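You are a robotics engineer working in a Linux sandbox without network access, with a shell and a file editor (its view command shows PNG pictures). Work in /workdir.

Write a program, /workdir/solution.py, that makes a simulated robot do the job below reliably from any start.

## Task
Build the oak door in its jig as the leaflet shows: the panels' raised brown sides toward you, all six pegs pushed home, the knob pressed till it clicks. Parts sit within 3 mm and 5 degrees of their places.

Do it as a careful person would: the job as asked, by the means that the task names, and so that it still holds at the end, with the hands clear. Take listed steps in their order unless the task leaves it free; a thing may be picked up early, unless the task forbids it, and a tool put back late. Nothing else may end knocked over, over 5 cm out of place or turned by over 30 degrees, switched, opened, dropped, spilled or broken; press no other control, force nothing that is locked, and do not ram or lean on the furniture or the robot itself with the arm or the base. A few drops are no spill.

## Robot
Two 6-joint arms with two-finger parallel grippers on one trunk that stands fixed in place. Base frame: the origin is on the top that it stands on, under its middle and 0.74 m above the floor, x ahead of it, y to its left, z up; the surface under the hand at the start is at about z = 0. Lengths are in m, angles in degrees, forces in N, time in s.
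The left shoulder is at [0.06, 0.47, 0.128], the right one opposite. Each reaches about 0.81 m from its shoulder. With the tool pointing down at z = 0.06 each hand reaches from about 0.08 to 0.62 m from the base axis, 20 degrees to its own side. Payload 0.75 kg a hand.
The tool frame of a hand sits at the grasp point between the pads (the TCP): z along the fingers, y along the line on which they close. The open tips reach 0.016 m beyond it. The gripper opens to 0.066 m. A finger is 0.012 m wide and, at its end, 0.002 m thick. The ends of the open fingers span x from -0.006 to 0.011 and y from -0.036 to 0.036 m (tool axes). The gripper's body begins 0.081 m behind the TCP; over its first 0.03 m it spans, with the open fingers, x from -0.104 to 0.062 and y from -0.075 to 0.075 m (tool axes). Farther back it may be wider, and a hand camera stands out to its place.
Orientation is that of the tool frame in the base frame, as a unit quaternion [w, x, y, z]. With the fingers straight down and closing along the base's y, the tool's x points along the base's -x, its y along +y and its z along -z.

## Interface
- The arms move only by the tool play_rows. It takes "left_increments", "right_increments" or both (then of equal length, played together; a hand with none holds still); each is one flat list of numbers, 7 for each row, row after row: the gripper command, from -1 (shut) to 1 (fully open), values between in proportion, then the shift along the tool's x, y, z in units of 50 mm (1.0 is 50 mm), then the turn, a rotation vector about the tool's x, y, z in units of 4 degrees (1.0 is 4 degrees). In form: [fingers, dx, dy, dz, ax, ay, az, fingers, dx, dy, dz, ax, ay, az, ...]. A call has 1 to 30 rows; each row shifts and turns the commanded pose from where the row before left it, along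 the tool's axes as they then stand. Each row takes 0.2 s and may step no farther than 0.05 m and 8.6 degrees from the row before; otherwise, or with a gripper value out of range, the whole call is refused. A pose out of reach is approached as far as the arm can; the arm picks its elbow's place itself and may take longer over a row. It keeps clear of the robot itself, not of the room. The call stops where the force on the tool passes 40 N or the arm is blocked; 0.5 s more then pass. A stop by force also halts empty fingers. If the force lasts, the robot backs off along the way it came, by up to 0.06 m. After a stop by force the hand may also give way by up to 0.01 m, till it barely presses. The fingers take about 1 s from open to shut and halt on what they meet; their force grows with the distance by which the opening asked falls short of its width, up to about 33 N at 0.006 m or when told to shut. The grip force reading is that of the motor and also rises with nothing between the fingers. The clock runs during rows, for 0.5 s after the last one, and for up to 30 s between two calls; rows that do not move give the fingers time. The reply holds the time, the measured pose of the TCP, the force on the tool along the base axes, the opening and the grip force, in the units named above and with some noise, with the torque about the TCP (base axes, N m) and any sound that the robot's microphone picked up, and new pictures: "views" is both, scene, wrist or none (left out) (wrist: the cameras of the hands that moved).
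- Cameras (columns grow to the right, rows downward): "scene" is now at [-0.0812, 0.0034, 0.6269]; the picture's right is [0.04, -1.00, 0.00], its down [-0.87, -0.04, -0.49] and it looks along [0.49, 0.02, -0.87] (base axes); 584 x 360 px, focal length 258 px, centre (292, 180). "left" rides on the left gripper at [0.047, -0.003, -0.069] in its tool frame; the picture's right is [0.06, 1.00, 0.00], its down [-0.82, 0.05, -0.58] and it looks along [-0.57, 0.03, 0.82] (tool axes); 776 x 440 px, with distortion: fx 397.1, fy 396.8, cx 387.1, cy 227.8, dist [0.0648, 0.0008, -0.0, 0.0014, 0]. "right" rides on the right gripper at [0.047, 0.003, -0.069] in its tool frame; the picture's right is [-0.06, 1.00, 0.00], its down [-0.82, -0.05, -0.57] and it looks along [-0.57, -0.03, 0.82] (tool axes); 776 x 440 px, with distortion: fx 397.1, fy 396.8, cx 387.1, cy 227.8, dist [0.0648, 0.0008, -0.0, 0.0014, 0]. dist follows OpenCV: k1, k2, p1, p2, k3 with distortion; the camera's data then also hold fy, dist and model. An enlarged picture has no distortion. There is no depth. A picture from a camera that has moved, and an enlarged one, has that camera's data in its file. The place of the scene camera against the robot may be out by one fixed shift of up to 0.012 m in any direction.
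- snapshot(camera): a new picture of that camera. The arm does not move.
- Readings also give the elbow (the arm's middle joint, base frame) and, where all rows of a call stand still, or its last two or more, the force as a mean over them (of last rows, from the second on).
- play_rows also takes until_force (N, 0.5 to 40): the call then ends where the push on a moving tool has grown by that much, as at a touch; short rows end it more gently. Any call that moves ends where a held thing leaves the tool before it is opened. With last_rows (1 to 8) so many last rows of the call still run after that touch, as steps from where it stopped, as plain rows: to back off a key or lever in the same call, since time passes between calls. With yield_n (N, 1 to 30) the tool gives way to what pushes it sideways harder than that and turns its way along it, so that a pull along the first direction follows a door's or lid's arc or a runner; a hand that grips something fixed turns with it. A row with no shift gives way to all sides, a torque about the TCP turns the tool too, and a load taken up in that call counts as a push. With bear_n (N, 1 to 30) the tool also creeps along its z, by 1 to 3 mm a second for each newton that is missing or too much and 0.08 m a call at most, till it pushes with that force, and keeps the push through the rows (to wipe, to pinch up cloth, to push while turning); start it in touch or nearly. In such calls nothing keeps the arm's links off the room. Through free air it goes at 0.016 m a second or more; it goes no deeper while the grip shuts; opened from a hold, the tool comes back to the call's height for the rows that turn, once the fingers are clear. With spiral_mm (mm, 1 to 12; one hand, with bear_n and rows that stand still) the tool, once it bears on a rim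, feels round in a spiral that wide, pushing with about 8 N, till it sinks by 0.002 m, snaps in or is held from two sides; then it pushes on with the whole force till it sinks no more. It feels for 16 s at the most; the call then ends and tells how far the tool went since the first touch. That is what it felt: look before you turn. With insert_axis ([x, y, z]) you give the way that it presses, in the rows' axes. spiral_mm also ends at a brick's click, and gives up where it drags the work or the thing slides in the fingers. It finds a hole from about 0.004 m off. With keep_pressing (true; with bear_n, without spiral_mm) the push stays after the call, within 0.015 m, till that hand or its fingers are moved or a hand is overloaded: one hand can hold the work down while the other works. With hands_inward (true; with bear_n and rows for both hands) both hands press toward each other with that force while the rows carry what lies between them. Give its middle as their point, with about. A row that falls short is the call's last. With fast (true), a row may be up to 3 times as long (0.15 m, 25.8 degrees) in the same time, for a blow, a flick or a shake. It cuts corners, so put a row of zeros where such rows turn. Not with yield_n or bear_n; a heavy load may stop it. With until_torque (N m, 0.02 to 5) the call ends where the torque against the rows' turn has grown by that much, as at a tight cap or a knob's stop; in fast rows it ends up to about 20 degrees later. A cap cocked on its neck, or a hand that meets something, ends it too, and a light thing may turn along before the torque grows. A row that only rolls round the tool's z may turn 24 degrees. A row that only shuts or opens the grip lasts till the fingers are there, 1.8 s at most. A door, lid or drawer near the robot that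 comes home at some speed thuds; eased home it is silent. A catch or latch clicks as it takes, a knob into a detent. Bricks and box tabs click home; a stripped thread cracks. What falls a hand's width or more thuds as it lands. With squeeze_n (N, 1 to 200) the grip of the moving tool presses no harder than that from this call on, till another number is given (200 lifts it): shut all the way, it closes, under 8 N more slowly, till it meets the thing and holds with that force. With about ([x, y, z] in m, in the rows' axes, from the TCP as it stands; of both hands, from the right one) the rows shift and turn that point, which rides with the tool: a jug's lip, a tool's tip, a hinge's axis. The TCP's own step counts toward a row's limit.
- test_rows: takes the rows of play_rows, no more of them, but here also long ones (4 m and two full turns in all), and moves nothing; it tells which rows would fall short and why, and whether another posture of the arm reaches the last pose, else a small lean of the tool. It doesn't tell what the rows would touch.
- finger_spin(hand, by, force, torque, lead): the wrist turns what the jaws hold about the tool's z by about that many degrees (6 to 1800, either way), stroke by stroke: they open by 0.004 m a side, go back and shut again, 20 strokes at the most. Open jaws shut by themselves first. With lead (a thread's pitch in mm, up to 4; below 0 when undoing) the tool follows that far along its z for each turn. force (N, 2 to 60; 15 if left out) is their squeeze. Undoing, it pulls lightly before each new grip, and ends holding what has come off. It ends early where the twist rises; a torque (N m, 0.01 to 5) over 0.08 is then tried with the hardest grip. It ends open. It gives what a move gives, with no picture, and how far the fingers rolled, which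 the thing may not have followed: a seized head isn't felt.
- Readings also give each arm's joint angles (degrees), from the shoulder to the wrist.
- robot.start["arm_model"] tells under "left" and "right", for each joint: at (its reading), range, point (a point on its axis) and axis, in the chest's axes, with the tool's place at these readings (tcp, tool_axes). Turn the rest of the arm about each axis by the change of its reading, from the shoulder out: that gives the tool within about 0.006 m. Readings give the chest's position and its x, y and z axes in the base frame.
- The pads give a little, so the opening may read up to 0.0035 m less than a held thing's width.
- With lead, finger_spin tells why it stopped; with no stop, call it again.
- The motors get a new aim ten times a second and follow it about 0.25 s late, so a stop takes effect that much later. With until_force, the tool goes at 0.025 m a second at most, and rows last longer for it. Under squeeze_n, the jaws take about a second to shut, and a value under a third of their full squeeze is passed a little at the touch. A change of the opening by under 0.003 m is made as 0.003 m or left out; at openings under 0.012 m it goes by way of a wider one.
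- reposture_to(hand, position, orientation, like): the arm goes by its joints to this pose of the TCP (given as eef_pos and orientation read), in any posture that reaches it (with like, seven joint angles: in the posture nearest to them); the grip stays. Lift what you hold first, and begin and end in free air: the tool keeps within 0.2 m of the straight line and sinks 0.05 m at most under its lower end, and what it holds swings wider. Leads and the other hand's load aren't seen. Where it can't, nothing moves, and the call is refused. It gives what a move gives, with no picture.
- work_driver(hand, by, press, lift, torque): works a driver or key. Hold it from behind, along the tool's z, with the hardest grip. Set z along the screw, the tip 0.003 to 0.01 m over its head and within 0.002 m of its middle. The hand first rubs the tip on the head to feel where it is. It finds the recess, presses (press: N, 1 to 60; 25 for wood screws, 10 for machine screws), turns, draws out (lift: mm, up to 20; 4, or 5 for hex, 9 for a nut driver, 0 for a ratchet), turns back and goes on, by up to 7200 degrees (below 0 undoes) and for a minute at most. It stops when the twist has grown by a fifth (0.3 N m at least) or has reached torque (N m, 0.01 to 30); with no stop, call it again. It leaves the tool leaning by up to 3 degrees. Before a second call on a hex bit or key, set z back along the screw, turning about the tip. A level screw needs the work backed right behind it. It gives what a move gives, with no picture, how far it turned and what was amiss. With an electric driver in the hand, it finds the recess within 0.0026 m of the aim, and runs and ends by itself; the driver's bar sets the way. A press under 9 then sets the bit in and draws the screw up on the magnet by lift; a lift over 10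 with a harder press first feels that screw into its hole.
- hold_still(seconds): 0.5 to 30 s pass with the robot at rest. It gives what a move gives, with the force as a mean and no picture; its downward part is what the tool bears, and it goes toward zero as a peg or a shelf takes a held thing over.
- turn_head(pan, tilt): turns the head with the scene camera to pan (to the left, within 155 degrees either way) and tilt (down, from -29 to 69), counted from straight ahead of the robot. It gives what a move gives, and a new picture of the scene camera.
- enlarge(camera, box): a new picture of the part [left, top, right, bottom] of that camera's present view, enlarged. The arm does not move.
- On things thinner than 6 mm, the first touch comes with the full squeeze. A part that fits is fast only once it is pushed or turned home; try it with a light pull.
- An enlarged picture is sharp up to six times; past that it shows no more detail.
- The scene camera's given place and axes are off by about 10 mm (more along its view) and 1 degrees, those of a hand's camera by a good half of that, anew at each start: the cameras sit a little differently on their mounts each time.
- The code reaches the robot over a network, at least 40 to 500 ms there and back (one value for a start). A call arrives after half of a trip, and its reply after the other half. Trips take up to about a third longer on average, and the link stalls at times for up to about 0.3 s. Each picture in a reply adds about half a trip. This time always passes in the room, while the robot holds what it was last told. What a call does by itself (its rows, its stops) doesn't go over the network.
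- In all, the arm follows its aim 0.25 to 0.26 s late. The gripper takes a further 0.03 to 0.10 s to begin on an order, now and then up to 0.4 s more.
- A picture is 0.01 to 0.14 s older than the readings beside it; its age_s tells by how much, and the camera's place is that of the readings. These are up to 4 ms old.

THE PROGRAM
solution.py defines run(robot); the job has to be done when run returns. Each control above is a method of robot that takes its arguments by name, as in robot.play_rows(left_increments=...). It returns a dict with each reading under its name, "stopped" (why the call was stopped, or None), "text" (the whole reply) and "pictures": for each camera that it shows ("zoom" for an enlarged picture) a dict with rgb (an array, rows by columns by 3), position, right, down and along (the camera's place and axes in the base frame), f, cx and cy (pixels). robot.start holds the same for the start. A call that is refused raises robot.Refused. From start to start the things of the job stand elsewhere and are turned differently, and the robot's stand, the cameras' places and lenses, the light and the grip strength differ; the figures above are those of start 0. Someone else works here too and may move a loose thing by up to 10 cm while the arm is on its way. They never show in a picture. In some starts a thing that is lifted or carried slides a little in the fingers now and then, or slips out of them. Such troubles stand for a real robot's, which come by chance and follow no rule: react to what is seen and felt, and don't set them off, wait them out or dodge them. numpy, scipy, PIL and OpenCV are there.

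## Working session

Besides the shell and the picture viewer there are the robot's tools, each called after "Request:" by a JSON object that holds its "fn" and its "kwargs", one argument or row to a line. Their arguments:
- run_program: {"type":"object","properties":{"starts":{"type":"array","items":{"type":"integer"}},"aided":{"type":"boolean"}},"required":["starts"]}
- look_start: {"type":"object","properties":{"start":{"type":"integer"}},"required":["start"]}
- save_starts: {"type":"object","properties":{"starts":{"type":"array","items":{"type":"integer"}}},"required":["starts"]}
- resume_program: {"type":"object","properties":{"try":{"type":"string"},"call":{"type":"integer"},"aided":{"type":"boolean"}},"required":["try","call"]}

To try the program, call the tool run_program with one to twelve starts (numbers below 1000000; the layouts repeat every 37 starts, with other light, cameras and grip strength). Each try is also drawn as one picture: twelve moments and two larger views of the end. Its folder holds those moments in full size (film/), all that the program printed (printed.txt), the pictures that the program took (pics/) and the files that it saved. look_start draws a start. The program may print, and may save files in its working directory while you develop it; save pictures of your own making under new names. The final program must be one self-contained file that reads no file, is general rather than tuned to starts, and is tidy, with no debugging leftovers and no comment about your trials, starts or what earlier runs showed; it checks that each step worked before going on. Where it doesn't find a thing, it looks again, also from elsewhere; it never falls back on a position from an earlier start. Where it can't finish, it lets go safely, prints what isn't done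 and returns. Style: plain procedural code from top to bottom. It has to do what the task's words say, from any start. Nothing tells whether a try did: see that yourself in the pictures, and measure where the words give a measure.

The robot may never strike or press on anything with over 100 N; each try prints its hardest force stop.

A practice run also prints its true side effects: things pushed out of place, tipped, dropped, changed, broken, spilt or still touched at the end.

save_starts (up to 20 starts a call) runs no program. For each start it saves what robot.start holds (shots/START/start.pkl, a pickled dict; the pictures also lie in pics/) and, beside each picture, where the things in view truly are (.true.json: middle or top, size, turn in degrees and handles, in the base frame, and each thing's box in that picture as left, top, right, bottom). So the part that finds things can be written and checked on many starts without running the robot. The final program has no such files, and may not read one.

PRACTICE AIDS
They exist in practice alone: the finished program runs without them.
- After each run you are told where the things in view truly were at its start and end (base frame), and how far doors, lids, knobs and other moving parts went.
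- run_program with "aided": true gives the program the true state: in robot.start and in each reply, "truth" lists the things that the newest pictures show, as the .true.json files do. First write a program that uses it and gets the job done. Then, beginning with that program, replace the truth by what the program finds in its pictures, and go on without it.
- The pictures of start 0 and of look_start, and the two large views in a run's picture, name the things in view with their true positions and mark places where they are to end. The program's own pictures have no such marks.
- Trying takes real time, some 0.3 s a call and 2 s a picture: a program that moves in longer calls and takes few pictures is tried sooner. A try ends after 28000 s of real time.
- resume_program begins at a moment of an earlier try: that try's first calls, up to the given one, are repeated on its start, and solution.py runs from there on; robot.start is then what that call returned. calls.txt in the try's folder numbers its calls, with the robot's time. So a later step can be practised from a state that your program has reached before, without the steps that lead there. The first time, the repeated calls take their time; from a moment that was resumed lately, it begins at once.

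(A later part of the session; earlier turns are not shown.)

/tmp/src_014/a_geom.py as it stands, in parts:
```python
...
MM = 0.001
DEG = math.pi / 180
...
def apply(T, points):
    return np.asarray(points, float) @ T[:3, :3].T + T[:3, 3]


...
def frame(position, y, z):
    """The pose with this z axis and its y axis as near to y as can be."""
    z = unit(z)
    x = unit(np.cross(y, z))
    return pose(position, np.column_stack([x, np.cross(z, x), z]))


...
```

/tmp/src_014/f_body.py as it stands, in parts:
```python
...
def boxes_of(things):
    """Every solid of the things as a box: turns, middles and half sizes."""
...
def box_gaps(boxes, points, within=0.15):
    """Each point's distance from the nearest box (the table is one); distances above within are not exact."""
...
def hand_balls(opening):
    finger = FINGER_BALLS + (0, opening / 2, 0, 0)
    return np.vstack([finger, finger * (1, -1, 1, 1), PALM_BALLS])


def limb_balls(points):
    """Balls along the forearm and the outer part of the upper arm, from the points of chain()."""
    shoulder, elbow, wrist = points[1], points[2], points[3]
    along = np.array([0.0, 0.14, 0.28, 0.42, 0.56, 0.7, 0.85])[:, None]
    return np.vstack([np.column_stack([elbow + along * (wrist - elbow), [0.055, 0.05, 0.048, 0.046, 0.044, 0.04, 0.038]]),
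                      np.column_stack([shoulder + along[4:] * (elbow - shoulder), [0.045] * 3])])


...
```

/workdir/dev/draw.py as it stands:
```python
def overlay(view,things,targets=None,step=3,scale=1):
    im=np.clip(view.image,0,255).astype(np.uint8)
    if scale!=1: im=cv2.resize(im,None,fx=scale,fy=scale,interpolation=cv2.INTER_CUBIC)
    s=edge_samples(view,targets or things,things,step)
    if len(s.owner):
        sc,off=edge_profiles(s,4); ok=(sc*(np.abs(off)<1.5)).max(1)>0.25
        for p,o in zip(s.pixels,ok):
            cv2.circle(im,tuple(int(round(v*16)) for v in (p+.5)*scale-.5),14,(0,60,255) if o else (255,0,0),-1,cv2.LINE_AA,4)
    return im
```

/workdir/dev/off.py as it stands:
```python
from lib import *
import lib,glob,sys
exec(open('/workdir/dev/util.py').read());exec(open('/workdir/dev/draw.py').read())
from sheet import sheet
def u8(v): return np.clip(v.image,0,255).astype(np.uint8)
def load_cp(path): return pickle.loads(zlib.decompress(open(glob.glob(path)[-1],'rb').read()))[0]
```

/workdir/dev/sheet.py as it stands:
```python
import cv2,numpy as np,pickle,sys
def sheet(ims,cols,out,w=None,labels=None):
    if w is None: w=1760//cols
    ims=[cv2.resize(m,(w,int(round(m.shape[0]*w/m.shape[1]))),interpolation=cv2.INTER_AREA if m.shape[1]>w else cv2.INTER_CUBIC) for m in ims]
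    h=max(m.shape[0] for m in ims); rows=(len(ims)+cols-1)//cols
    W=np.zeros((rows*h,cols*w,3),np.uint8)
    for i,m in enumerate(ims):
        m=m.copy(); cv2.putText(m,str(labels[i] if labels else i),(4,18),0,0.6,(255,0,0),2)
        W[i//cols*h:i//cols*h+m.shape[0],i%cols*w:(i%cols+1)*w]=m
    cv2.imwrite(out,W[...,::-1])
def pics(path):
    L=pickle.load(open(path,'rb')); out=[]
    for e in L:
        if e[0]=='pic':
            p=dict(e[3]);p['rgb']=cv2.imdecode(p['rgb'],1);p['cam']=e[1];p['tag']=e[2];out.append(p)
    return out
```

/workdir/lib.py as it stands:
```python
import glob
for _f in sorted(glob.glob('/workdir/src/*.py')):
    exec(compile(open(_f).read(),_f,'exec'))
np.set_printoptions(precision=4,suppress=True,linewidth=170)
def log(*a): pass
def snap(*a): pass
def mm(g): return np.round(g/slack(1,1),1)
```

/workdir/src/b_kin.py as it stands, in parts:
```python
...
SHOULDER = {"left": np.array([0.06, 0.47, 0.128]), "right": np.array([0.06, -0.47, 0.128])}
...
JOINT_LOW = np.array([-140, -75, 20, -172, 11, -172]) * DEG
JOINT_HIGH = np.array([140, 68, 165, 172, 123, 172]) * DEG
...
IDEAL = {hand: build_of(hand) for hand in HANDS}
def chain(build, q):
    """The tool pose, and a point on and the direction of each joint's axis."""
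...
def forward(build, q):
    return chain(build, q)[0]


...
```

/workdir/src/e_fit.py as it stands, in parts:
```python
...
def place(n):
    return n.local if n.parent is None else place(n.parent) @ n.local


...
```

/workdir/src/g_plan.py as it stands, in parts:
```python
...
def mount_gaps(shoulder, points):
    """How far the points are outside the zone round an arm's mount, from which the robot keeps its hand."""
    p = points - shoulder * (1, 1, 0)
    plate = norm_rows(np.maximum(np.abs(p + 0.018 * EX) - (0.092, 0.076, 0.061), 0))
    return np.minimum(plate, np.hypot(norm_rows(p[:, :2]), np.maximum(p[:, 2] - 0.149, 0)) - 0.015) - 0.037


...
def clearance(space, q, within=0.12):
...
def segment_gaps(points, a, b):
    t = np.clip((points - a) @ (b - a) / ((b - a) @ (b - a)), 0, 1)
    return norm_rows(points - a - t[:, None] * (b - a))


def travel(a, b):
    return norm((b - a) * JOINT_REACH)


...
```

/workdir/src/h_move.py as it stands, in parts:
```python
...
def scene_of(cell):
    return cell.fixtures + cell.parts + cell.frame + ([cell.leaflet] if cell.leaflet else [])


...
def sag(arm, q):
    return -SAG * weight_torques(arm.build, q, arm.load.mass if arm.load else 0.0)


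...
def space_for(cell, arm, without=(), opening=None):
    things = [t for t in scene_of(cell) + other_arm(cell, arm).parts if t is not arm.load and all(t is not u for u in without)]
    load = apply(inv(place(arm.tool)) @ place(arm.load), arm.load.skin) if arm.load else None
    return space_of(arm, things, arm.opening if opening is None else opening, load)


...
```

```bash
cd /workdir; awk -F/ '$1>=1518 && $1<=1530' runs/027_start13/log.txt | cut -c1-330; echo; awk -F/ '$1>=1544 && $1<=1556' runs/027_start13/log.txt | cut -c1-190; ls runs/027_start13 | grep -E "snap15[2-5]"; grep -n "^152[0-5]" runs/027_start13/calls.txt | cut -c1-250; cat dev/util.py
```

```text
1518/2673 PLAN peg 6 left table False -4.45 grip 1 [-16 0 0] tool z [0.16 -0.16 -0.97]
1520/2687   fit peg 6 0.96 0.91 53 [0.1 -0.3 -0.3 -0 0.2 -0.2] sd [0.2 0.4 0.8 0 1.6 1.5]
1522/2689   fit peg 6 0.98 0.97 59 [-0 -0 -0.1 0 -0.2 0] sd [0.1 0.2 0.3 0 0.9 0.8]
1523/2692    STOP stopped in row 5 (left hand): the force on the tool passed its limit at 45 N (the readings are from after the stop); the commanded pose is now the measured one
1524/2692 SETBACK the left arm was stopped: stopped in row 5 (left hand): the force on the tool passed its limit at 45 N (the readings are from after the stop); the commanded pose is now the measured one
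1526/2696   fit peg 1 0.98 0.96 41 [-1.7 0.2 -0.3 0 -0.2 -0.5] sd [0.5 0.4 0.7 0 1.9 1.5]
1526/2696  seated peg 1 True [-1.7 0.2 -0.6 0 -1.7 -0.5]
1527/2696   fit peg 2 1.0 1.0 50 [-1 0.5 -0.4 0 0.1 -0.9] sd [0.6 0.7 0.3 0 1.3 1.9]
1527/2696  seated peg 2 True [-1 0.5 -0.7 0 -1.4 -0.9]
1528/2696   fit peg 3 1.0 1.0 51 [-1.2 0.6 -0.2 0 0.4 -0.6] sd [0.7 0.3 0.7 0 1.8 1.4]
1528/2696  seated peg 3 True [-1.2 0.6 -0.5 0 -1.1 -0.6]
1529/2696   fit peg 4 1.0 1.0 16 [-1.4 0 -0.1 -0 0 0.1] sd [0.6 0.4 0.8 0 2 1.9]
1529/2696   fit peg 4 1.0 1.0 16 [2.5 0 0.3 -0 0.3 0.1] sd [0.6 0.4 0.8 0 2 1.9]
1529/2696   fit peg 4 0.14 0.29 14 [1 -0 0.1 -0 0.1 0] sd [1 0.8 0.8 0 2 2]
1529/2696   fit peg 4 0.0 0.51 6 [0 0 0 0 0 0] sd [2.5 0.8 0.8 0 2 2]
1529/2696   fit peg 4 0.0 0.47 6 [0 0 0 0 0 0] sd [2.5 0.8 0.8 0 2 2]
1529/2696  seated peg 4 False [-1.4 0.1 -0.5 0 -1.4 -0.1]

1544/2729 PLAN peg 6 left table False -4.8 grip 1 [-16 0 0] tool z [-0.1 -0.2 -0.97]
1546/2744   fit peg 6 0.98 0.96 55 [0.1 0.1 -0.1 0 0.3 -0.2] sd [0.2 0.3 0.8 0 1.6 1.4]
1548/2747   fit peg 6 0.98 0.97 60 [0 0.3 -0.1 0 -0.1 -0.1] sd [0.2 0.2 0.3 0 0.9 0.8]
1550/2750   fit peg 6 0.79 0.76 63 [-0.2 -0.1 -0.1 -0 -0.1 0.4] sd [0.2 0.2 0.3 0 0.9 0.8]
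1550/2750   at grip [0.8 0.2 -0.1 -0.1 -0.2 0.3]
1552/2753   shut 13.7
1554/2756   fit peg 6 0.87 0.71 97 [0.3 -0.4 -0.7 -0.2 -2.3 0.9] sd [0.2 0.1 0.7 0 1.2 0.5]
snap1526.jpg
snap1527.jpg
snap1528.jpg
snap1529.jpg
snap1533.jpg
snap1534.jpg
snap1535.jpg
snap1538.jpg
snap1550.jpg
snap1554.jpg
snap1557.jpg
1520:1520 2686.9 s enlarge
1521:1521 2689.4 s play_rows
1522:1522 2689.6 s enlarge
1523:1523 2691.5 s play_rows
1524:1524 2692.3 s reposture_to
1525:1525 2696.2 s play_rows
import pickle,traceback,time,zlib,base64
def dump(name,**what):
    robot=what['cell'].robot;what['cell'].robot=None
    vs=[v for k,l in what.items() if k.endswith('views') for v in l];old=[v.image for v in vs]
    for v in vs: v.image=v.image if v.image.dtype==np.uint8 else cv2.imencode('.png',np.rint(v.image).astype(np.uint8))[1]
    pickle.dump(what,open(name+'.pkl','wb'))
    for v,o in zip(vs[::-1],old[::-1]): v.image=o
    what['cell'].robot=robot
def undump(path):
    w=pickle.load(open(path,'rb'))
    for k,l in w.items():
        if k.endswith('views'):
            for v in l:
                if v.image.dtype==np.uint8: v.image=cv2.imdecode(v.image,1).astype(np.float32)
    return w
LOGF=[];DEV=Record(calls=0,t=0,snaps=0,truth={},last=None)
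def log(*a):
    if not LOGF: LOGF.append(open('log.txt','a'))
    print('%d/%.0f'%(DEV.calls,DEV.t),*[' '.join('%g'%v for v in np.round(x,2).ravel()).join('[]') if isinstance(x,np.ndarray) else np.round(x,2) if isinstance(x,float) else x for x in a],file=LOGF[0],flush=True)
def mm(g): return np.round(g/slack(1,1),1)
class Counted:
    def __init__(s,r): s.r=r;s.start=r.start;s.Refused=r.Refused
    def __getattr__(s,n):
        def f(**k):
            DEV.calls+=1;o=getattr(s.r,n)(**k);DEV.t=o.get('time',DEV.t);DEV.last=o
            for l in o.get('text','').splitlines():
                if 'sound' in l.lower() or 'hear' in l.lower(): log('   HEARD',l[:100])
            if o.get('stopped'): log('   STOP',o['stopped'])
            return o
        return f
def snap(views,cell):
    """overlay picture for the developer"""
    ims=[]
    for view in views:
        im=np.clip(view.image,0,255).astype(np.uint8)
        s=edge_samples(view,cell.parts+cell.fixtures,scene_of(cell),5)
        if len(s.owner):
            sc,off=edge_profiles(s,4);ok=(sc*(np.abs(off)<1.5)).max(1)>0.25
            for p,o in zip(s.pixels,ok): cv2.circle(im,tuple(int(round(v*16)) for v in p),14,(0,60,255) if o else (255,0,0),-1,cv2.LINE_AA,4)
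        cv2.putText(im,str(DEV.calls),(5,25),0,0.9,(255,255,0),2)
        ims.append(cv2.resize(im,(776,440)))
    for k,im in enumerate(ims): cv2.imwrite('snap%04d.jpg'%(DEV.calls-len(ims)+1+k),im[...,::-1],[1,88])
MOVES=[]
_play=play
def play(cell,arm,commands):
    q0=arm.q;_play(cell,arm,commands);r=DEV.last
    MOVES.append((DEV.calls,arm.hand,q0,arm.q,np.array(commands),np.r_[r[arm.hand+'_ft_force'],r[arm.hand+'_moment']],arm.load.mass if arm.load else 0,dict(arm.lead)))
def checkpoint(cell,name):
    pickle.dump(MOVES,open('moves.pkl','wb'))
    r=cell.robot;cell.robot=None;open('cp_%s_%d.bin'%(name,DEV.calls),'wb').write(zlib.compress(pickle.dumps((cell,{k:dict(p,rgb=np.zeros(p['rgb'].shape,np.uint8)) for k,p in r.start['pictures'].items()}))));cell.robot=r
def restore(robot,blob):
    cell,pics=pickle.loads(zlib.decompress(base64.b64decode(blob)));cell.robot=robot;robot.start=dict(robot.start,pictures=pics);return cell
_restore=restore
def restore(robot,blob):
    cell=_restore(robot,blob)
    for p in cell.parts:
        p.pokes=getattr(p,'pokes',0);p.misses=getattr(p,'misses',0)
        if p.seat is not None and not hasattr(p.seat,'play'): p.seat.play=0.0
    return cell
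def truth_of(name):
    return [t for t in (DEV.last.get('truth') or []) if name in str(t)]
LESSONS=[]
_learn=learn_leads
def learn_leads(arm,heading,short,stuck):
    LESSONS.append((DEV.calls,arm.hand,MOVES[-1][2],arm.q,heading,short,stuck,{k:v.copy() for k,v in arm.lead.items()},arm.load.mass if arm.load else 0));_learn(arm,heading,short,stuck)
```

```bash
cd /workdir; ./py 100 - <<'E'
from off import *
cell=load_cp('runs/027_start13/cp_setback_1524*')
M=pickle.load(open('runs/027_start13/moves.pkl','rb'))
arm=cell.arms['left']
print('q',arm.q/DEG)
T=place(arm.tool);print(np.round(T,3))
p=cell.pegs[5];print(p.name,np.round(place(p),3))
for m in M:
    if 1518<=m[0]<=1526 or 1545<=m[0]<=1553: print(m[0],m[1],np.round(m[3]/DEG,1),np.round(forward(arm.build,m[3])[:3,3]/MM,1),np.round(m[5],1), 'cmd',np.round(m[4][-1]/DEG,1))
sp=space_for(cell,arm,[p],0.026)
print(clearance(sp,arm.q)/MM)
B=hand_balls(0.026);Ti=forward(IDEAL['left'],arm.q)
print('mount gap',(mount_gaps(SHOULDER['left'],apply(Ti,B[:,:3]))-B[:,3]).min()/MM)
T,points,_=chain(arm.build,arm.q);ends=apply(T,B[:,:3])
print('upper arm gap',(segment_gaps(ends,points[1],points[2])-B[:,3]).min()/MM,'fore',(segment_gaps(ends,points[2],points[3]+0.4*(points[2]-points[3]))-B[:,3]).min()/MM)
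for t in scene_of(cell):
    g=(box_gaps(Record(**{k:v[1:] for k,v in vars(boxes_of([t])).items()}),ends,0.1)-B[:,3])
    if g.min()<0.03: print(t.name,g.min()/MM,B[g.argmin()]/MM)
E
ls runs/027_start13/pics | grep -E "152[0-9]"
```

```text
q [  5.4822 -17.0966 147.1942 -15.0201  63.7072  13.9044]
[[-0.977 -0.012 -0.211  0.213]
 [ 0.042  0.968 -0.249  0.447]
 [ 0.207 -0.252 -0.945  0.051]
 [ 0.     0.     0.     1.   ]]
peg 6 [[ 1.    -0.007 -0.013  0.219]
 [ 0.007  1.    -0.     0.441]
 [ 0.013 -0.     1.     0.029]
 [ 0.     0.     0.     1.   ]]
1518 left [ 10.1 -28.7 105.5  -0.   94.8   0.2] [280.5 517.8 291. ] [-1.2 -0.6 -3.2  0.1 -0.2  0. ] cmd [ 10.1 -28.6 104.8   0.1  94.8   0.2]
1519 left [  8.2 -20.5 142.4 -13.8  72.2  15. ] [218.9 455.7  83.9] [ 0.   0.3  0.2  0.  -0.  -0. ] cmd [  8.4 -20.7 142.  -13.8  72.1  14.9]
1521 left [  6.4 -17.7 145.9 -14.7  66.1  14.7] [214.4 449.3  59.1] [-0.1 -0.4 -1.4  0.  -0.1 -0. ] cmd [  6.6 -18.3 145.6 -14.7  66.1  14.8]
1525 left [ 10.5 -28.1 105.3  -0.   94.9   0.4] [281.7 519.7 289.8] [-0.8  0.  -1.7  0.   0.   0. ] cmd [ 10.1 -28.4 104.6   0.1  94.9   0.1]
1545 left [-10.  -21.2 140.8  -2.8  71.7 -10.1] [219.2 441.   86.8] [-0.8  0.9  0.1 -0.  -0.  -0. ] cmd [-10.2 -21.6 140.8  -2.6  71.3 -10.2]
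1547 left [-10.5 -18.6 144.8  -2.8  65.4  -9.6] [213.  441.   60.2] [ 0.  -0.1 -1.4 -0.  -0.   0. ] cmd [-10.5 -19.  144.5  -2.7  65.3  -9.9]
1549 left [-10.8 -16.5 147.6  -2.8  60.4 -10.1] [208.4 441.2  41.4] [-0.3 -0.2 -0.2  0.1  0.1 -0.1] cmd [-10.6 -16.8 147.3  -2.9  60.   -9.8]
1553 left [-12.7 -22.5 152.5  -2.9  61.4 -12.2] [180.2 441.9  41. ] [-1.1  1.   0.3  0.  -0.1 -0. ] cmd [-12.7 -22.7 152.2  -3.   61.3 -12.2]
0.5353767261856591
mount gap 31.901446800078205
upper arm gap 107.20241961151054 fore 81.91417318283992
peg rack 0.5353767261856591 [-4.5163 17.703   2.      3.3406]
peg 6 4.770486556896156 [ -1.3996 -14.1141  15.       1.0628]
```

```bash
cd /workdir; awk -F/ '$1>=766 && $1<=815' runs/027_start13/log.txt | grep -v " fit " | cut -c1-150; ./py 100 - <<'E'
from off import *
cell=load_cp('runs/027_start13/cp_setback_980*')
M=pickle.load(open('runs/027_start13/moves.pkl','rb'))
arm=cell.arms['left']
B=hand_balls(0.014)
for m in M:
    if 778<=m[0]<=800 or 1575<=m[0]<=1590:
        q=m[3];T,points,_=chain(arm.build,q);ends=apply(T,B[:,:3]);Ti=forward(IDEAL['left'],q)
        near=[(t.name,round((box_gaps(Record(**{k:v[1:] for k,v in vars(boxes_of([t])).items()}),ends,0.1)-B[:,3]).min()/MM,1)) for t in scene_of(cell) if t is not arm.load]
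        print(m[0],np.round(q/DEG,1),np.round(T[:3,3]/MM,1),np.round(m[5][:3],1),'c-q',np.round((m[4][-2 if len(m[4])>1 else -1]-q)/DEG,1),round((mount_gaps(SHOULDER['left'],apply(Ti,B[:,:3]))-B[:,3]).min()/MM),sorted(near,key=lambda a:a[1])[:2])
E
```

```text
766/1546 PLAN peg 5 left hole False 2.12 grip 1 [-10 0 0] tool z [0.54 0.22 -0.81]
777/1572   at grip [1.2 0.8 -3.6 0.3 0.5 0.2]
779/1574   shut 13.4
783/1582   wrist [0.1 0.1 -0 -0 0 0]
785/1585   wrist [0.1 -0.1 -0.2 0.1 0 -0]
788/1590  lined up [-4.5 1.5 -0.5 0 0.5 0.7]
789/1592  feed 0 [33.6 -1.9 -0.1 -0.1 -0.8 -0.8] F [-0.3 1.5 -0.7]
790/1594  feed 0 [33.8 -0.4 -0.1 -0 -0.4 -0.3] F [-0.2 0.1 -1.4]
791/1595  feed 3 [33.8 -2.3 -0.5 -0.3 -0.3 -0.7] F [0.5 2 -2.1]
792/1596  feed 6 [33 -2.8 -0.8 -0.3 -0.3 -0.8] F [-0.1 1.5 -0.9]
793/1597  feed 9 [30.2 -3.5 -2 -0.5 -0.1 -0.7] F [-0.8 1.1 -1]
794/1598  feed 9 [29.4 -3.9 -2.1 -0.6 -0.1 -0.8] F [-2.7 1.9 -1.2]
797/1599  in hole [-26.8 4.9 1.3 0.5 -0.5 0.8] lean [-0.6 0.6 0.1 0 0.3 -0]
798/1604  feel 0 [31.8 0.4 -0.1 0.4 0.1 -0.1]
799/1607  feel 14 [31.5 0.8 -1 0.3 0.3 0.2]
800/1611  feel 28 [31.1 2.5 -2.5 0.4 0.5 0.3]
801/1613  feed 0 [31 -3.4 1 0.1 -1.1 -0.8] F [0.9 2.1 -1.6]
802/1614  feed 3 [31.3 -3.7 0.2 -0.1 -1 -0.8] F [0.4 1.2 -2.3]
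803/1615  feed 6 [30.1 -4 0 -0.2 -0.9 -0.8] F [-1.6 1.3 -1.9]
804/1616  feed 9 [29.1 -4.2 -0.2 -0.3 -0.9 -0.8] F [-1.9 0.5 -2.5]
805/1617  feed 12 [28.4 -4.1 -0.6 -0.3 -0.9 -0.7] F [-7.1 0 -1]
808/1618  in hole [-26.5 6 0.1 0.4 0.8 1.1] lean [-0.1 0.6 0.1 0 0.2 -0.1]
810/1621   wrist [0.2 0 0.1 0.1 0.1 -0.1]
813/1626  lined up [-3.1 2.3 -0.5 0.1 0.8 0.9]
814/1627  feed 0 [33.6 -3.1 0.1 -0.4 -0.7 -0.8] F [-2 2.4 -2.4]
815/1628  feed 3 [33.5 -3 0 -0.4 -0.7 -0.8] F [-0.4 0.4 -1.7]
780 [-86.1  27.6  93.7  16.6  88.7  24.4] [141.  132.4  47.8] [-0.2 -5.  -1.4] c-q [ 0.3 -1.4  1.9  1.3 -1.8  0.2] 217 [('post', np.float64(33.5)), ('peg rack', np.float64(62.0))]
782 [-80.3   9.4 121.7  40.   61.9  81.1] [225.3 188.7  55.8] [ 0.7 -3.7  0.8] c-q [ 1.1  1.1  1.1  2.6 -2.2 -0.4] 135 [('jig', np.float64(31.2)), ('rail 3', np.float64(45.9))]
784 [-77.3   9.4 120.8  37.9  61.7  85. ] [235.9 192.9  55.8] [ 0.   1.8 -1.6] c-q [ 1.2  1.1  1.   2.9 -2.6 -0.7] 136 [('jig', np.float64(27.8)), ('rail 3', np.float64(31.4))]
786 [-76.8   9.4 121.1  37.8  60.9  85.1] [237.3 193.8  53.6] [ 0.8 -1.  -2.3] c-q [ 1.1  0.2  1.8  2.6 -2.2 -0.4] 135 [('jig', np.float64(25.4)), ('rail 3', np.float64(29.3))]
787 [-76.9   9.3 121.3  37.9  61.   84.9] [236.6 195.   53.4] [ 0.8  0.4 -1.4] c-q [ 0.9  0.4  1.6  2.7 -2.  -0.6] 134 [('jig', np.float64(25.3)), ('rail 3', np.float64(30.0))]
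788 [-77.1   9.3 121.2  37.8  61.2  84.7] [235.9 194.7  53.8] [ 0.9  1.4 -1.4] c-q [ 0.9  0.4  1.1  2.6 -2.1 -0.4] 134 [('jig', np.float64(25.8)), ('rail 3', np.float64(30.7))]
789 [-76.7   9.3 120.9  37.4  61.4  85.4] [237.3 194.7  54.9] [-0.3  1.5 -0.7] c-q [ 1.1  0.4  1.3  2.7 -2.4 -0.6] 135 [('jig', np.float64(26.6)), ('rail 3', np.float64(28.8))]
790 [-77.    9.3 121.1  38.   61.1  85. ] [237.  193.6  54.5] [-0.2  0.1 -1.4] c-q [ 1.   0.4  1.9  2.6 -2.4 -0.7] 135 [('jig', np.float64(26.3)), ('rail 3', np.float64(30.0))]
791 [-77.    9.3 121.1  38.   61.5  84.8] [237.  195.2  54.8] [ 0.5  2.  -2.1] c-q [ 1.   0.4  1.1  2.2 -1.8 -0.4] 134 [('jig', np.float64(26.7)), ('rail 3', np.float64(29.9))]
792 [-76.9   9.3 121.   37.9  61.6  84.9] [237.8 195.5  55.1] [-0.1  1.5 -0.9] c-q [ 1.1  0.4  1.2  2.6 -1.9 -0.5] 135 [('jig', np.float64(26.9)), ('rail 3', np.float64(29.0))]
793 [-76.5   9.3 121.   38.3  61.7  85.2] [240.5 196.3  56.1] [-0.8  1.1 -1. ] c-q [ 1.2  0.4  1.2  2.6 -2.1 -0.6] 135 [('jig', np.float64(24.9)), ('rail 3', np.float64(26.7))]
794 [-76.3   9.3 120.9  38.3  61.7  85.4] [241.4 196.6  56.3] [-2.7  1.9 -1.2] c-q [ 1.3  0.4  1.3  3.  -2.5 -0.8] 135 [('jig', np.float64(24.0)), ('rail 3', np.float64(25.7))]
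795 [-76.5   9.3 120.9  37.6  62.1  85.4] [239.1 197.7  55.8] [ 1.   1.7 -2.2] c-q [ 0.9  0.4  1.   2.  -1.5 -0.4] 135 [('jig', np.float64(25.4)), ('rail 3', np.float64(27.2))]
798 [-76.4   9.2 120.8  37.5  60.7  85.7] [239.1 192.9  54.9] [ 0.3 -3.1 -1. ] c-q [ 0.7  0.3  1.3  2.8 -1.6 -0.4] 136 [('jig', np.float64(26.6)), ('rail 3', np.float64(27.2))]
799 [-76.5   9.2 120.8  37.8  60.8  85.7] [239.3 192.6  55.6] [ 0.  -3.   0.4] c-q [ 0.8  0.3  0.9  2.8 -1.5 -0.4] 137 [('jig', np.float64(27.2)), ('rail 3', np.float64(27.4))]
800 [-76.6   9.2 120.6  38.   61.   85.7] [239.6 191.1  56.9] [ 0.4 -5.8 -0.4] c-q [ 0.8  0.3  1.2  2.9 -1.5 -0.4] 138 [('rail 3', np.float64(27.7)), ('jig', np.float64(28.6))]
1575 [-85.6  34.   88.6  20.8  94.6  25.6] [158.  130.6  36.9] [ 0.  -4.2 -1.3] c-q [-0.1 -2.4 -0.5  0.1  0.3  0.1] 219 [('post', np.float64(43.1)), ('peg rack', np.float64(62.0))]
1577 [-82.    5.3 133.1  56.   50.8  56.3] [230.6 196.   47.5] [-0.7 -1.7  0.2] c-q [ 0.2 -0.1 -0.5  0.4 -0.4  0.1] 99 [('jig', np.float64(23.3)), ('plain stile', np.float64(40.2))]
1579 [-80.1   5.3 132.9  56.8  49.5  57.3] [239.6 196.   47.3] [-0.9 -1.4 -0.1] c-q [ 0.3 -0.2 -0.5  0.3 -0.3  0.3] 100 [('jig', np.float64(22.0)), ('plain stile', np.float64(31.2))]
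1581 [-80.    5.3 132.9  56.9  49.5  57.3] [240.6 196.4  47.4] [ 0.2  0.6 -0.2] c-q [ 0.  -0.8 -0.7 -0.2  0.5  0.6] 100 [('jig', np.float64(22.1)), ('plain stile', np.float64(30.2))]
1582 [-80.    5.3 132.7  56.6  50.2  57.6] [241.1 197.5  48.8] [-1.3  1.   0. ] c-q [ 0.1 -0.6 -0.8 -0.2  0.3  0.7] 100 [('jig', np.float64(23.0)), ('plain stile', np.float64(29.5))]
1583 [-79.9   5.3 132.7  56.6  49.9  58. ] [241.2 196.5  48.6] [-1.8 -1.5 -0.9] c-q [ 0.  -0.6 -0.2  0.3 -0.2 -0.2] 101 [('jig', np.float64(23.2)), ('plain stile', np.float64(29.6))]
1584 [-79.    5.3 132.7  57.1  49.4  58.5] [245.5 197.2  48.7] [-0.4 -0.5 -1.8] c-q [ 0.2 -0.6 -0.2  0.3 -0.2 -0.6] 101 [('jig', np.float64(19.9)), ('plain stile', np.float64(25.3))]
1585 [-78.3   5.3 132.7  57.5  48.8  58.6] [249.1 197.2  48.6] [-1.1  0.8 -0.5] c-q [ 0.3 -0.6 -0.2  0.4 -0.3 -0.3] 102 [('jig', np.float64(17.4)), ('plain stile', np.float64(21.7))]
1586 [-77.6   5.3 132.6  58.   48.3  58.8] [252.8 197.3  48.8] [-0.8  0.3  0.1] c-q [ 0.3 -0.6 -0.2  0.4 -0.4  0.1] 102 [('jig', np.float64(15.1)), ('plain stile', np.float64(18.0))]
1587 [-76.9   5.3 132.6  58.3  47.8  59.2] [255.7 197.5  48.8] [-1.3 -1.4 -0.5] c-q [ 0.4 -0.6 -0.2  0.5 -0.4  0.3] 103 [('jig', np.float64(13.3)), ('plain stile', np.float64(15.0))]
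1588 [-76.4   5.3 132.6  58.6  47.3  59.2] [258.3 197.2  48.8] [-1.  -1.6 -0.9] c-q [ 0.5 -0.6 -0.2  0.5 -0.5  0.3] 103 [('plain stile', np.float64(12.4)), ('jig', np.float64(12.5))]
1589 [-76.    5.3 132.6  58.9  46.9  59.2] [260.4 197.3  48.7] [-2.3  0.  -0.4] c-q [ 0.6 -0.6 -0.2  0.4 -0.5  0.8] 103 [('plain stile', np.float64(10.3)), ('jig', np.float64(11.6))]
1590 [-75.1   5.3 132.3  58.4  46.4  60.4] [263.8 197.2  49. ] [-1.4  1.  -0.6] c-q [ 0.3 -0.6 -0.7 -0.  -0.2  0.7] 105 [('plain stile', np.float64(7.0)), ('jig', np.float64(10.9))]
```

```bash
cd /workdir; ./py 100 - <<'E'
from off import *
cell=load_cp('runs/027_start13/cp_setback_980*')
M=pickle.load(open('runs/027_start13/moves.pkl','rb'))
arm=cell.arms['left']
B=hand_balls(0.014)
for m in M:
    if m[1]=='left' and (712<=m[0]<=752 or 1468<=m[0]<=1500):
        q=m[3];T=forward(arm.build,q);Ti=forward(IDEAL['left'],q)
        mg=min((mount_gaps(SHOULDER['left'],apply(forward(IDEAL['left'],c),B[:,:3]))-B[:,3]).min() for c in m[4])
        print(m[0],len(m[4]),np.round(q/DEG).astype(int),'c-q',np.round((m[4][-1]-q-sag(arm,q))/DEG,1),'mid',np.round((m[7][1]+m[7][-1])/2/DEG,1),round(mg/MM),'mincmd',np.round(m[4].min(0)/DEG).astype(int)[[1,4]],np.round(m[4].max(0)/DEG).astype(int)[[2,4]])
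print(JOINT_LOW/DEG,JOINT_HIGH/DEG)
E
```

```text
714 69 [ 10 -28 106   0  94   0] c-q [ 0.   0.3 -1.1 -0.1  0.4 -0. ] mid [ 0.2  0.3 -0.5  0.1  0.1  0. ] 193 mincmd [-29  58] [116  95]
715 16 [-21 -19 139  -5  69 -20] c-q [-0.1  0.3 -0.6  0.3  0.7 -0.3] mid [ 0.1  0.3 -0.5  0.1  0.3 -0.1] 43 mincmd [-27  70] [139  93]
717 8 [-23 -17 143  -5  64 -21] c-q [ 0.4  0.3 -0.7  0.1  0.5  0.2] mid [ 0.2  0.3 -0.6  0.1  0.4  0. ] 36 mincmd [-18  64] [142  69]
719 7 [-23 -15 145  -6  59 -21] c-q [ 0.4  0.6 -0.2  0.1 -0.2  0.5] mid [ 0.2  0.3 -0.4  0.1  0.2  0.2] 25 mincmd [-16  59] [145  63]
720 4 [-23 -15 145  -5  59 -21] c-q [ 0.3  0.5 -0.2  0.1 -0.1  0.4] mid [ 0.2  0.3 -0.4  0.1  0.2  0.2] 25 mincmd [-15  59] [145  59]
721 4 [-24 -15 146  -5  59 -21] c-q [ 0.5  0.5 -0.2  0.  -0.   0.6] mid [ 0.2  0.3 -0.4  0.1  0.1  0.3] 24 mincmd [-15  58] [146  59]
725 14 [-27 -20 151  -6  59 -25] c-q [ 0.4  0.1 -0.7  0.1  0.6  0.4] mid [ 0.3  0.2 -0.4  0.   0.2  0.3] 1 mincmd [-21  59] [150  60]
728 32 [ -68    1  129  -19   39 -120] c-q [ 0.5 -0.  -0.5 -0.1  0.4  0.1] mid [ 0.3  0.2 -0.4  0.   0.2  0.3] 7 mincmd [-24  39] [149  71]
730 9 [ -68    4  131  -22   34 -117] c-q [ 0.4 -0.  -0.3 -0.1  0.6  0.3] mid [ 0.4  0.1 -0.4 -0.   0.4  0.3] 99 mincmd [ 1 34] [131  38]
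731 7 [ -68    4  131  -23   33 -116] c-q [ 0.4  0.4 -0.6  0.3  0.9 -0.2] mid [ 0.   0.2 -0.5  0.1  0.3 -0.1] 97 mincmd [ 4 33] [131  34]
733 10 [ -67   -1  131  -21   38 -118] c-q [ 0.4 -0.5 -0.4  0.1  1.   0.1] mid [ 0.   0.2 -0.5  0.1  0.3 -0.1] 101 mincmd [-2 34] [131  39]
736 34 [ 11 -28 105   0  95   1] c-q [-0.4  0.4 -0.8  0.2  0.2 -0.7] mid [ 0.   0.2 -0.5  0.1  0.3 -0.1] 111 mincmd [-29  41] [129  96]
738 44 [-89  35  83  18  99  23] c-q [ 0.3  0.6 -0.6  0.2  0.2  0.4] mid [ 0.1  0.4 -0.6  0.1  0.3  0.1] 211 mincmd [-28  78] [103 100]
740 8 [-88  35  86  19  96  22] c-q [ 0.6  0.3  1.   0.1 -1.   0.4] mid [ 0.3  0.3 -0.2  0.1 -0.1  0.2] 223 mincmd [34 95] [88 99]
741 5 [-88  35  87  19  96  23] c-q [ 0.6  0.3  0.9  0.  -1.2  0.3] mid [ 0.4  0.3  0.2  0.1 -0.5  0.3] 223 mincmd [34 94] [88 95]
742 5 [-88  35  86  19  96  23] c-q [ 0.4  0.4  1.8  0.4 -1.8  0.3] mid [ 0.4  0.3  0.6  0.4 -0.9  0.3] 222 mincmd [35 94] [89 95]
744 8 [-87  35  91  19  92  22] c-q [ 0.7  0.1  1.5  0.3 -1.7  0.4] mid [ 0.4  0.3  0.9  0.6 -1.2  0.2] 210 mincmd [34 90] [93 94]
745 4 [-87  35  91  19  92  22] c-q [ 0.4  0.4  1.4  1.  -1.6  0.2] mid [ 0.4  0.3  0.9  0.6 -1.2  0.2] 209 mincmd [34 90] [93 91]
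746 4 [-87  35  90  19  92  22] c-q [ 0.3  0.4  2.2  1.2 -2.3 -0.1] mid [ 0.4  0.3  1.3  0.8 -1.6  0.1] 208 mincmd [34 90] [93 90]
748 12 [-89  36  79  18 102  23] c-q [ 0.2  1.   3.2  1.2 -2.5  0.1] mid [ 0.   0.6  0.8  1.1 -1.5 -0. ] 216 mincmd [35 92] [ 90 100]
750 42 [ 12 -29 107  -1  96   0] c-q [-1.6  1.  -0.4  1.5 -1.9 -0.2] mid [ 0.   0.6  0.8  1.1 -1.5 -0. ] 197 mincmd [-28  93] [107 105]
1469 10 [-66 -10 107  25  72 107] c-q [ 0.3  0.7  1.4  1.5 -1.5  0. ] mid [ 0.4  0.6  0.8  0.7 -1.2  0.2] 223 mincmd [-11  70] [109  71]
1471 8 [-68 -11 103  25  78 107] c-q [ 0.3  0.6  1.7  1.  -1.6  0.5] mid [ 0.4  0.6  0.8  0.7 -1.2  0.2] 232 mincmd [-12  72] [107  77]
1474 29 [ 12 -28 106   0  96   1] c-q [-1.8  0.8 -0.2  1.3 -2.  -0.5] mid [ 0.4  0.6  0.8  0.7 -1.2  0.2] 196 mincmd [-28  79] [107  94]
1476 4 [ 11 -28 106   1  94   1] c-q [-0.2  0.4  0.   0.1 -0.3 -0.2] mid [ 0.4  0.6  0.8  0.7 -1.2  0.2] 198 mincmd [-28  94] [106  94]
1482 37 [ -79   -6  112   16   42 -129] c-q [ 0.  -0.1 -0.4  0.4  0.1 -0.5] mid [ 0.2  0.3  0.4  0.6 -0.8 -0.1] 202 mincmd [-34  42] [112  95]
1485 24 [-98 -19 152  86  56 -14] c-q [-0.1 -0.2 -0.1 -0.2  0.2 -0.3] mid [ 0.1  0.1  0.2  0.3 -0.4 -0.2] 76 mincmd [-21  42] [152  56]
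1488 50 [ 10 -28 105   0  94   0] c-q [ 0.1 -0.  -0.  -0.1  0.3  0.1] mid [ 0.1  0.   0.1  0.1 -0.2 -0.1] 83 mincmd [-39  56] [151  96]
1497 51 [ -96    1  132   80   88 -134] c-q [ 0.1 -0.5  0.1  0.1 -0.2  0.3] mid [ 0.1 -0.2  0.1  0.1 -0.2  0.1] 137 mincmd [-27  88] [132 102]
1499 11 [ -93    0  133   82   86 -133] c-q [ 0.  -0.4 -0.1  0.1 -0.2  0.2] mid [ 0.1 -0.3  0.   0.1 -0.2  0.1] 139 mincmd [-2 85] [133  88]
1500 4 [ -93    0  133   83   86 -134] c-q [ 0.1 -0.3  0.   0.2 -0.2  0.4] mid [ 0.1 -0.3  0.   0.1 -0.2  0.2] 141 mincmd [-1 86] [132  86]
[-140.  -75.   20. -172.   11. -172.] [140.  68. 165. 172. 123. 172.]
```

```bash
cd /workdir; ./py 200 - <<'E'
from off import *
cell=load_cp('runs/027_start13/cp_setback_980*')
post=Record(**{k:v[1:] for k,v in vars(boxes_of([cell.frame[0]])).items()})
def gaps(hand,q):
    B=hand_balls(0.03);T,points,_=chain(IDEAL[hand],q);L=limb_balls(points)
    g=box_gaps(post,apply(T,B[:,:3]),0.3)-B[:,3];l=box_gaps(post,L[:,:3],0.3)-L[:,3]
    return round(g.min()/MM),(B[g.argmin()]/MM).astype(int),round(l.min()/MM),int(l.argmin())
M=pickle.load(open('runs/027_start13/moves.pkl','rb'))
for m in M:
    if 738<=m[0]<=748 or 768<=m[0]<=780 or 1566<=m[0]<=1575: print(m[0],gaps(m[1],m[3]),gaps(m[1],m[4][-1]-sag(cell.arms[m[1]],m[3]))[0])
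# all runs: postures near the post, and the offset
for d in sorted(glob.glob('runs/02[347]_start*')):
    M=pickle.load(open(d+'/moves.pkl','rb'));out=[]
    for m in M:
        g=gaps(m[1],m[3])
        if g[0]<48 or g[2]<40:
            a=Record(build=IDEAL[m[1]],load=Record(mass=m[6]))
            out.append('%d%s:%d/%d(%.0f)'%(m[0],m[1][0],g[0],g[2],travel(m[4][-1]-sag(a,m[3]),m[3])/MM))
    if out: print(d[5:],*out[:14])
E
```

```text
738 (14, array([   0,    0, -200,   38]), 14, 6) 16
740 (19, array([   0,    0, -200,   38]), 20, 6) 24
741 (21, array([   0,    0, -200,   38]), 22, 6) 25
742 (21, array([   0,    0, -200,   38]), 22, 6) 22
744 (18, array([ -78,   -8, -114,   28]), 31, 6) 17
745 (18, array([ -78,   -8, -114,   28]), 31, 6) 16
746 (20, array([ -78,   -8, -114,   28]), 31, 6) 15
748 (16, array([   0,    0, -200,   38]), 15, 6) 17
768 (21, array([ -78,   -8, -114,   28]), 29, 6) 24
770 (28, array([ -78,   -8, -114,   28]), 39, 6) 32
771 (29, array([ -78,   -8, -114,   28]), 41, 6) 33
772 (30, array([ -78,   -8, -114,   28]), 42, 6) 32
774 (35, array([ -78,   -8, -114,   28]), 50, 6) 26
775 (34, array([ -78,   -8, -114,   28]), 50, 6) 26
776 (34, array([ -78,   -8, -114,   28]), 50, 6) 26
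780 (33, array([ -78,   -8, -114,   28]), 47, 6) 37
1566 (30, array([   0,    0, -200,   38]), 27, 6) 29
1568 (33, array([ -78,   -8, -114,   28]), 33, 6) 32
1570 (28, array([ -78,   -8, -114,   28]), 42, 6) 27
1571 (28, array([ -78,   -8, -114,   28]), 42, 6) 27
1575 (42, array([   0,    0, -200,   38]), 43, 6) 41
023_start14 208r:16/54(3) 210r:27/61(2) 212r:35/67(2) 216r:33/67(4) 549l:46/45(6) 565l:46/45(6)
023_start16 550r:38/59(4) 552r:46/69(4) 553r:45/68(3) 554r:43/67(4) 599l:33/29(8) 601l:46/41(7) 602l:46/41(7) 616l:31/27(6) 686l:44/39(5) 688l:47/42(5) 701l:41/36(5)
023_start23 462l:38/60(5) 465l:40/62(3) 466l:40/62(3) 468l:34/63(8) 846l:47/45(6) 863l:47/45(10) 870r:44/36(8) 880r:52/31(4) 1144l:34/34(12) 1146l:43/41(7) 1147l:46/44(7) 1163l:36/36(10)
023_start24 685l:30/89(8) 687l:41/79(12) 688l:41/79(9) 689l:41/78(10) 691l:34/79(8) 697l:41/41(10) 727l:39/43(16)
023_start28 94l:34/98(3) 97l:34/98(3) 98l:34/98(2) 100l:34/98(5) 232l:33/97(3) 234l:31/96(2) 235l:32/96(2) 237l:32/95(1) 241l:32/96(6) 474l:44/53(2) 488l:44/53(4) 696l:22/59(9) 698l:21/58(7) 699l:21/59(6)
023_start4 71r:45/92(2) 684l:26/21(5) 686l:40/34(5) 687l:38/32(3) 688l:43/36(5) 699l:23/18(4)
023_start5 516l:11/12(4) 518l:24/23(4) 519l:28/27(2) 520l:33/31(2) 521l:37/35(2) 522l:41/39(3) 523l:44/42(2) 524l:45/42(6) 525l:45/42(6) 526l:45/43(11) 527l:45/43(16) 528l:46/44(21) 529l:47/44(28) 530l:45/43(3)
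023_start9 66r:43/83(5) 69r:43/82(4) 70r:42/82(3) 72r:26/68(3)
024_start0 349l:45/98(4) 351l:46/99(4) 353l:47/97(2) 357l:47/97(7) 409l:46/154(5) 688l:50/19(6) 690l:56/26(4) 692l:56/27(3) 693l:56/27(4) 694l:59/29(6) 695l:61/32(5) 696l:62/33(6) 697l:64/35(6) 698l:65/36(6)
024_start13 111r:41/37(5) 114r:35/32(4) 117r:38/35(4) 118r:38/35(3) 119r:38/35(8) 120r:38/34(6) 121r:37/34(5) 122r:37/34(6) 123r:37/34(7) 124r:37/34(7) 125r:37/34(9) 126r:37/33(8) 127r:37/33(3) 134r:7/3(0)
024_start17 89r:1/58(5) 92r:0/58(18) 93r:0/58(31) 95r:0/56(22) 227r:28/35(4) 230r:28/35(3) 233r:28/35(4) 234r:28/34(2) 235r:28/36(4) 236r:30/36(4) 237r:30/37(1) 238r:29/35(3) 239r:30/36(1) 240r:31/36(3)
024_start2 63r:28/79(7) 66r:28/78(5) 67r:27/77(3) 69r:26/77(3) 153r:41/114(5) 155r:36/107(3) 157r:32/102(4) 161r:33/103(6) 221r:31/156(2) 721l:36/45(6) 723l:42/50(4) 724l:42/50(3) 725l:46/54(4) 738l:34/44(3)
024_start20 49r:16/41(4) 520r:43/22(6) 522r:63/36(4) 523r:62/37(2) 524r:62/37(3) 532r:58/23(3)
024_start22 142r:43/38(3) 145r:39/35(3) 148r:38/35(6) 149r:39/35(10) 150r:40/36(5) 151r:40/36(2) 152r:41/37(3) 153r:41/37(2) 154r:40/37(2) 155r:40/36(7) 156r:40/36(2) 163r:11/8(5)
024_start26 179l:16/20(7) 181l:22/21(9) 182l:25/24(6) 183l:24/24(5) 185l:30/28(8) 186l:30/28(7) 187l:29/27(5) 191l:29/27(9) 601l:29/27(8) 603l:41/38(7) 604l:40/38(7) 605l:44/40(5) 606l:47/44(6) 618l:33/31(7)
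024_start35 84r:34/84(3) 86r:34/82(2) 87r:36/82(3) 89r:35/78(2) 93r:35/79(6) 138r:20/31(4) 141r:20/29(3) 144r:19/30(2) 145r:20/30(4) 146r:20/29(2) 147r:20/30(2) 148r:20/30(4) 149r:20/29(1) 150r:20/29(2)
024_start5 162r:36/67(3) 164r:36/68(7) 165r:37/69(3) 166r:35/67(3) 168r:35/67(3) 169r:36/67(4) 173r:36/68(11) 174r:36/67(9) 473r:38/26(6) 483r:44/30(5) 567r:40/26(14) 569r:57/39(7) 570r:56/39(7) 577r:51/29(8)
024_start9 47r:17/131(1) 598l:47/99(6) 600l:43/87(7) 601l:42/86(5) 603l:46/92(14) 608r:25/88(4) 610r:26/88(3) 612r:27/87(3) 616r:27/88(9) 629l:35/69(5) 631l:38/68(4) 633l:38/69(3) 637l:41/69(16) 638l:40/70(8)
027_start1 56l:31/167(4) 828l:33/31(5) 830l:40/38(2) 831l:40/38(3) 832l:43/41(2) 833l:47/45(3) 843l:35/33(5)
027_start10 158r:9/42(4) 161r:9/42(4) 162r:10/43(5) 164r:6/45(5) 169l:36/77(5) 171l:35/76(3) 172l:35/76(3) 174l:34/76(5) 175l:35/76(2) 179l:34/76(4) 687l:36/46(2) 689l:44/52(5) 702l:38/47(6) 829l:33/88(2)
027_start11 195r:40/47(5) 492l:55/32(9) 601l:37/35(9) 603l:47/44(9) 629r:29/63(4) 631r:39/66(2) 632r:40/66(3) 633r:44/69(2) 643r:33/63(4) 791l:14/24(10) 793l:19/26(7) 795l:21/28(10) 796l:21/27(5) 797l:21/27(6)
027_start12 820l:45/57(7)
027_start13 115r:43/39(8) 118r:40/36(6) 121r:39/36(5) 122r:39/35(5) 123r:38/35(4) 124r:38/35(5) 125r:38/35(4) 126r:38/35(5) 127r:38/35(4) 128r:37/34(10) 129r:37/34(7) 130r:38/34(5) 137r:6/4(3) 196r:37/72(8)
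027_start22 68l:9/19(5) 70l:14/17(1) 72l:17/17(10) 73l:17/17(10) 74l:17/17(2) 78l:17/17(4) 192l:30/25(11) 195l:31/26(12) 196l:32/26(7) 198l:22/20(4) 376r:40/35(7) 379r:42/38(2) 382r:42/38(3) 383r:42/38(2)
027_start3 105r:21/87(6) 108r:20/89(6) 109r:20/88(9) 111r:26/96(4) 159l:39/104(2) 161l:35/99(4) 163l:32/94(3) 167l:32/94(5) 213l:47/44(5) 233l:18/17(2) 651l:46/43(6) 679l:21/20(6) 681l:37/34(8) 682l:36/34(6)
027_start31 115r:35/77(6) 118r:35/73(3) 119r:37/73(3) 120r:36/73(2) 123r:37/68(3) 124r:38/68(2) 129r:35/67(6) 298r:10/82(7) 300r:17/79(5) 301r:15/77(3) 302r:18/79(5) 304r:29/77(5) 308r:30/81(8) 565r:26/14(19)
027_start6 69r:18/49(2) 72r:18/49(3) 73r:18/49(3) 75r:18/49(11) 80l:11/62(9) 82l:13/65(3) 83l:14/65(2) 85l:15/66(4) 86l:14/66(2) 87l:14/66(2) 91l:15/68(3) 141l:32/122(6) 144l:29/119(2) 145l:29/119(4)
027_start7 149r:44/131(139)
027_start8 249l:36/84(4) 251l:37/80(5) 252l:37/80(2) 254l:38/78(3) 255l:37/77(2) 256l:37/77(3) 260l:37/76(9) 754l:34/67(8) 756l:31/65(7) 757l:30/65(6) 759l:32/67(13)
```

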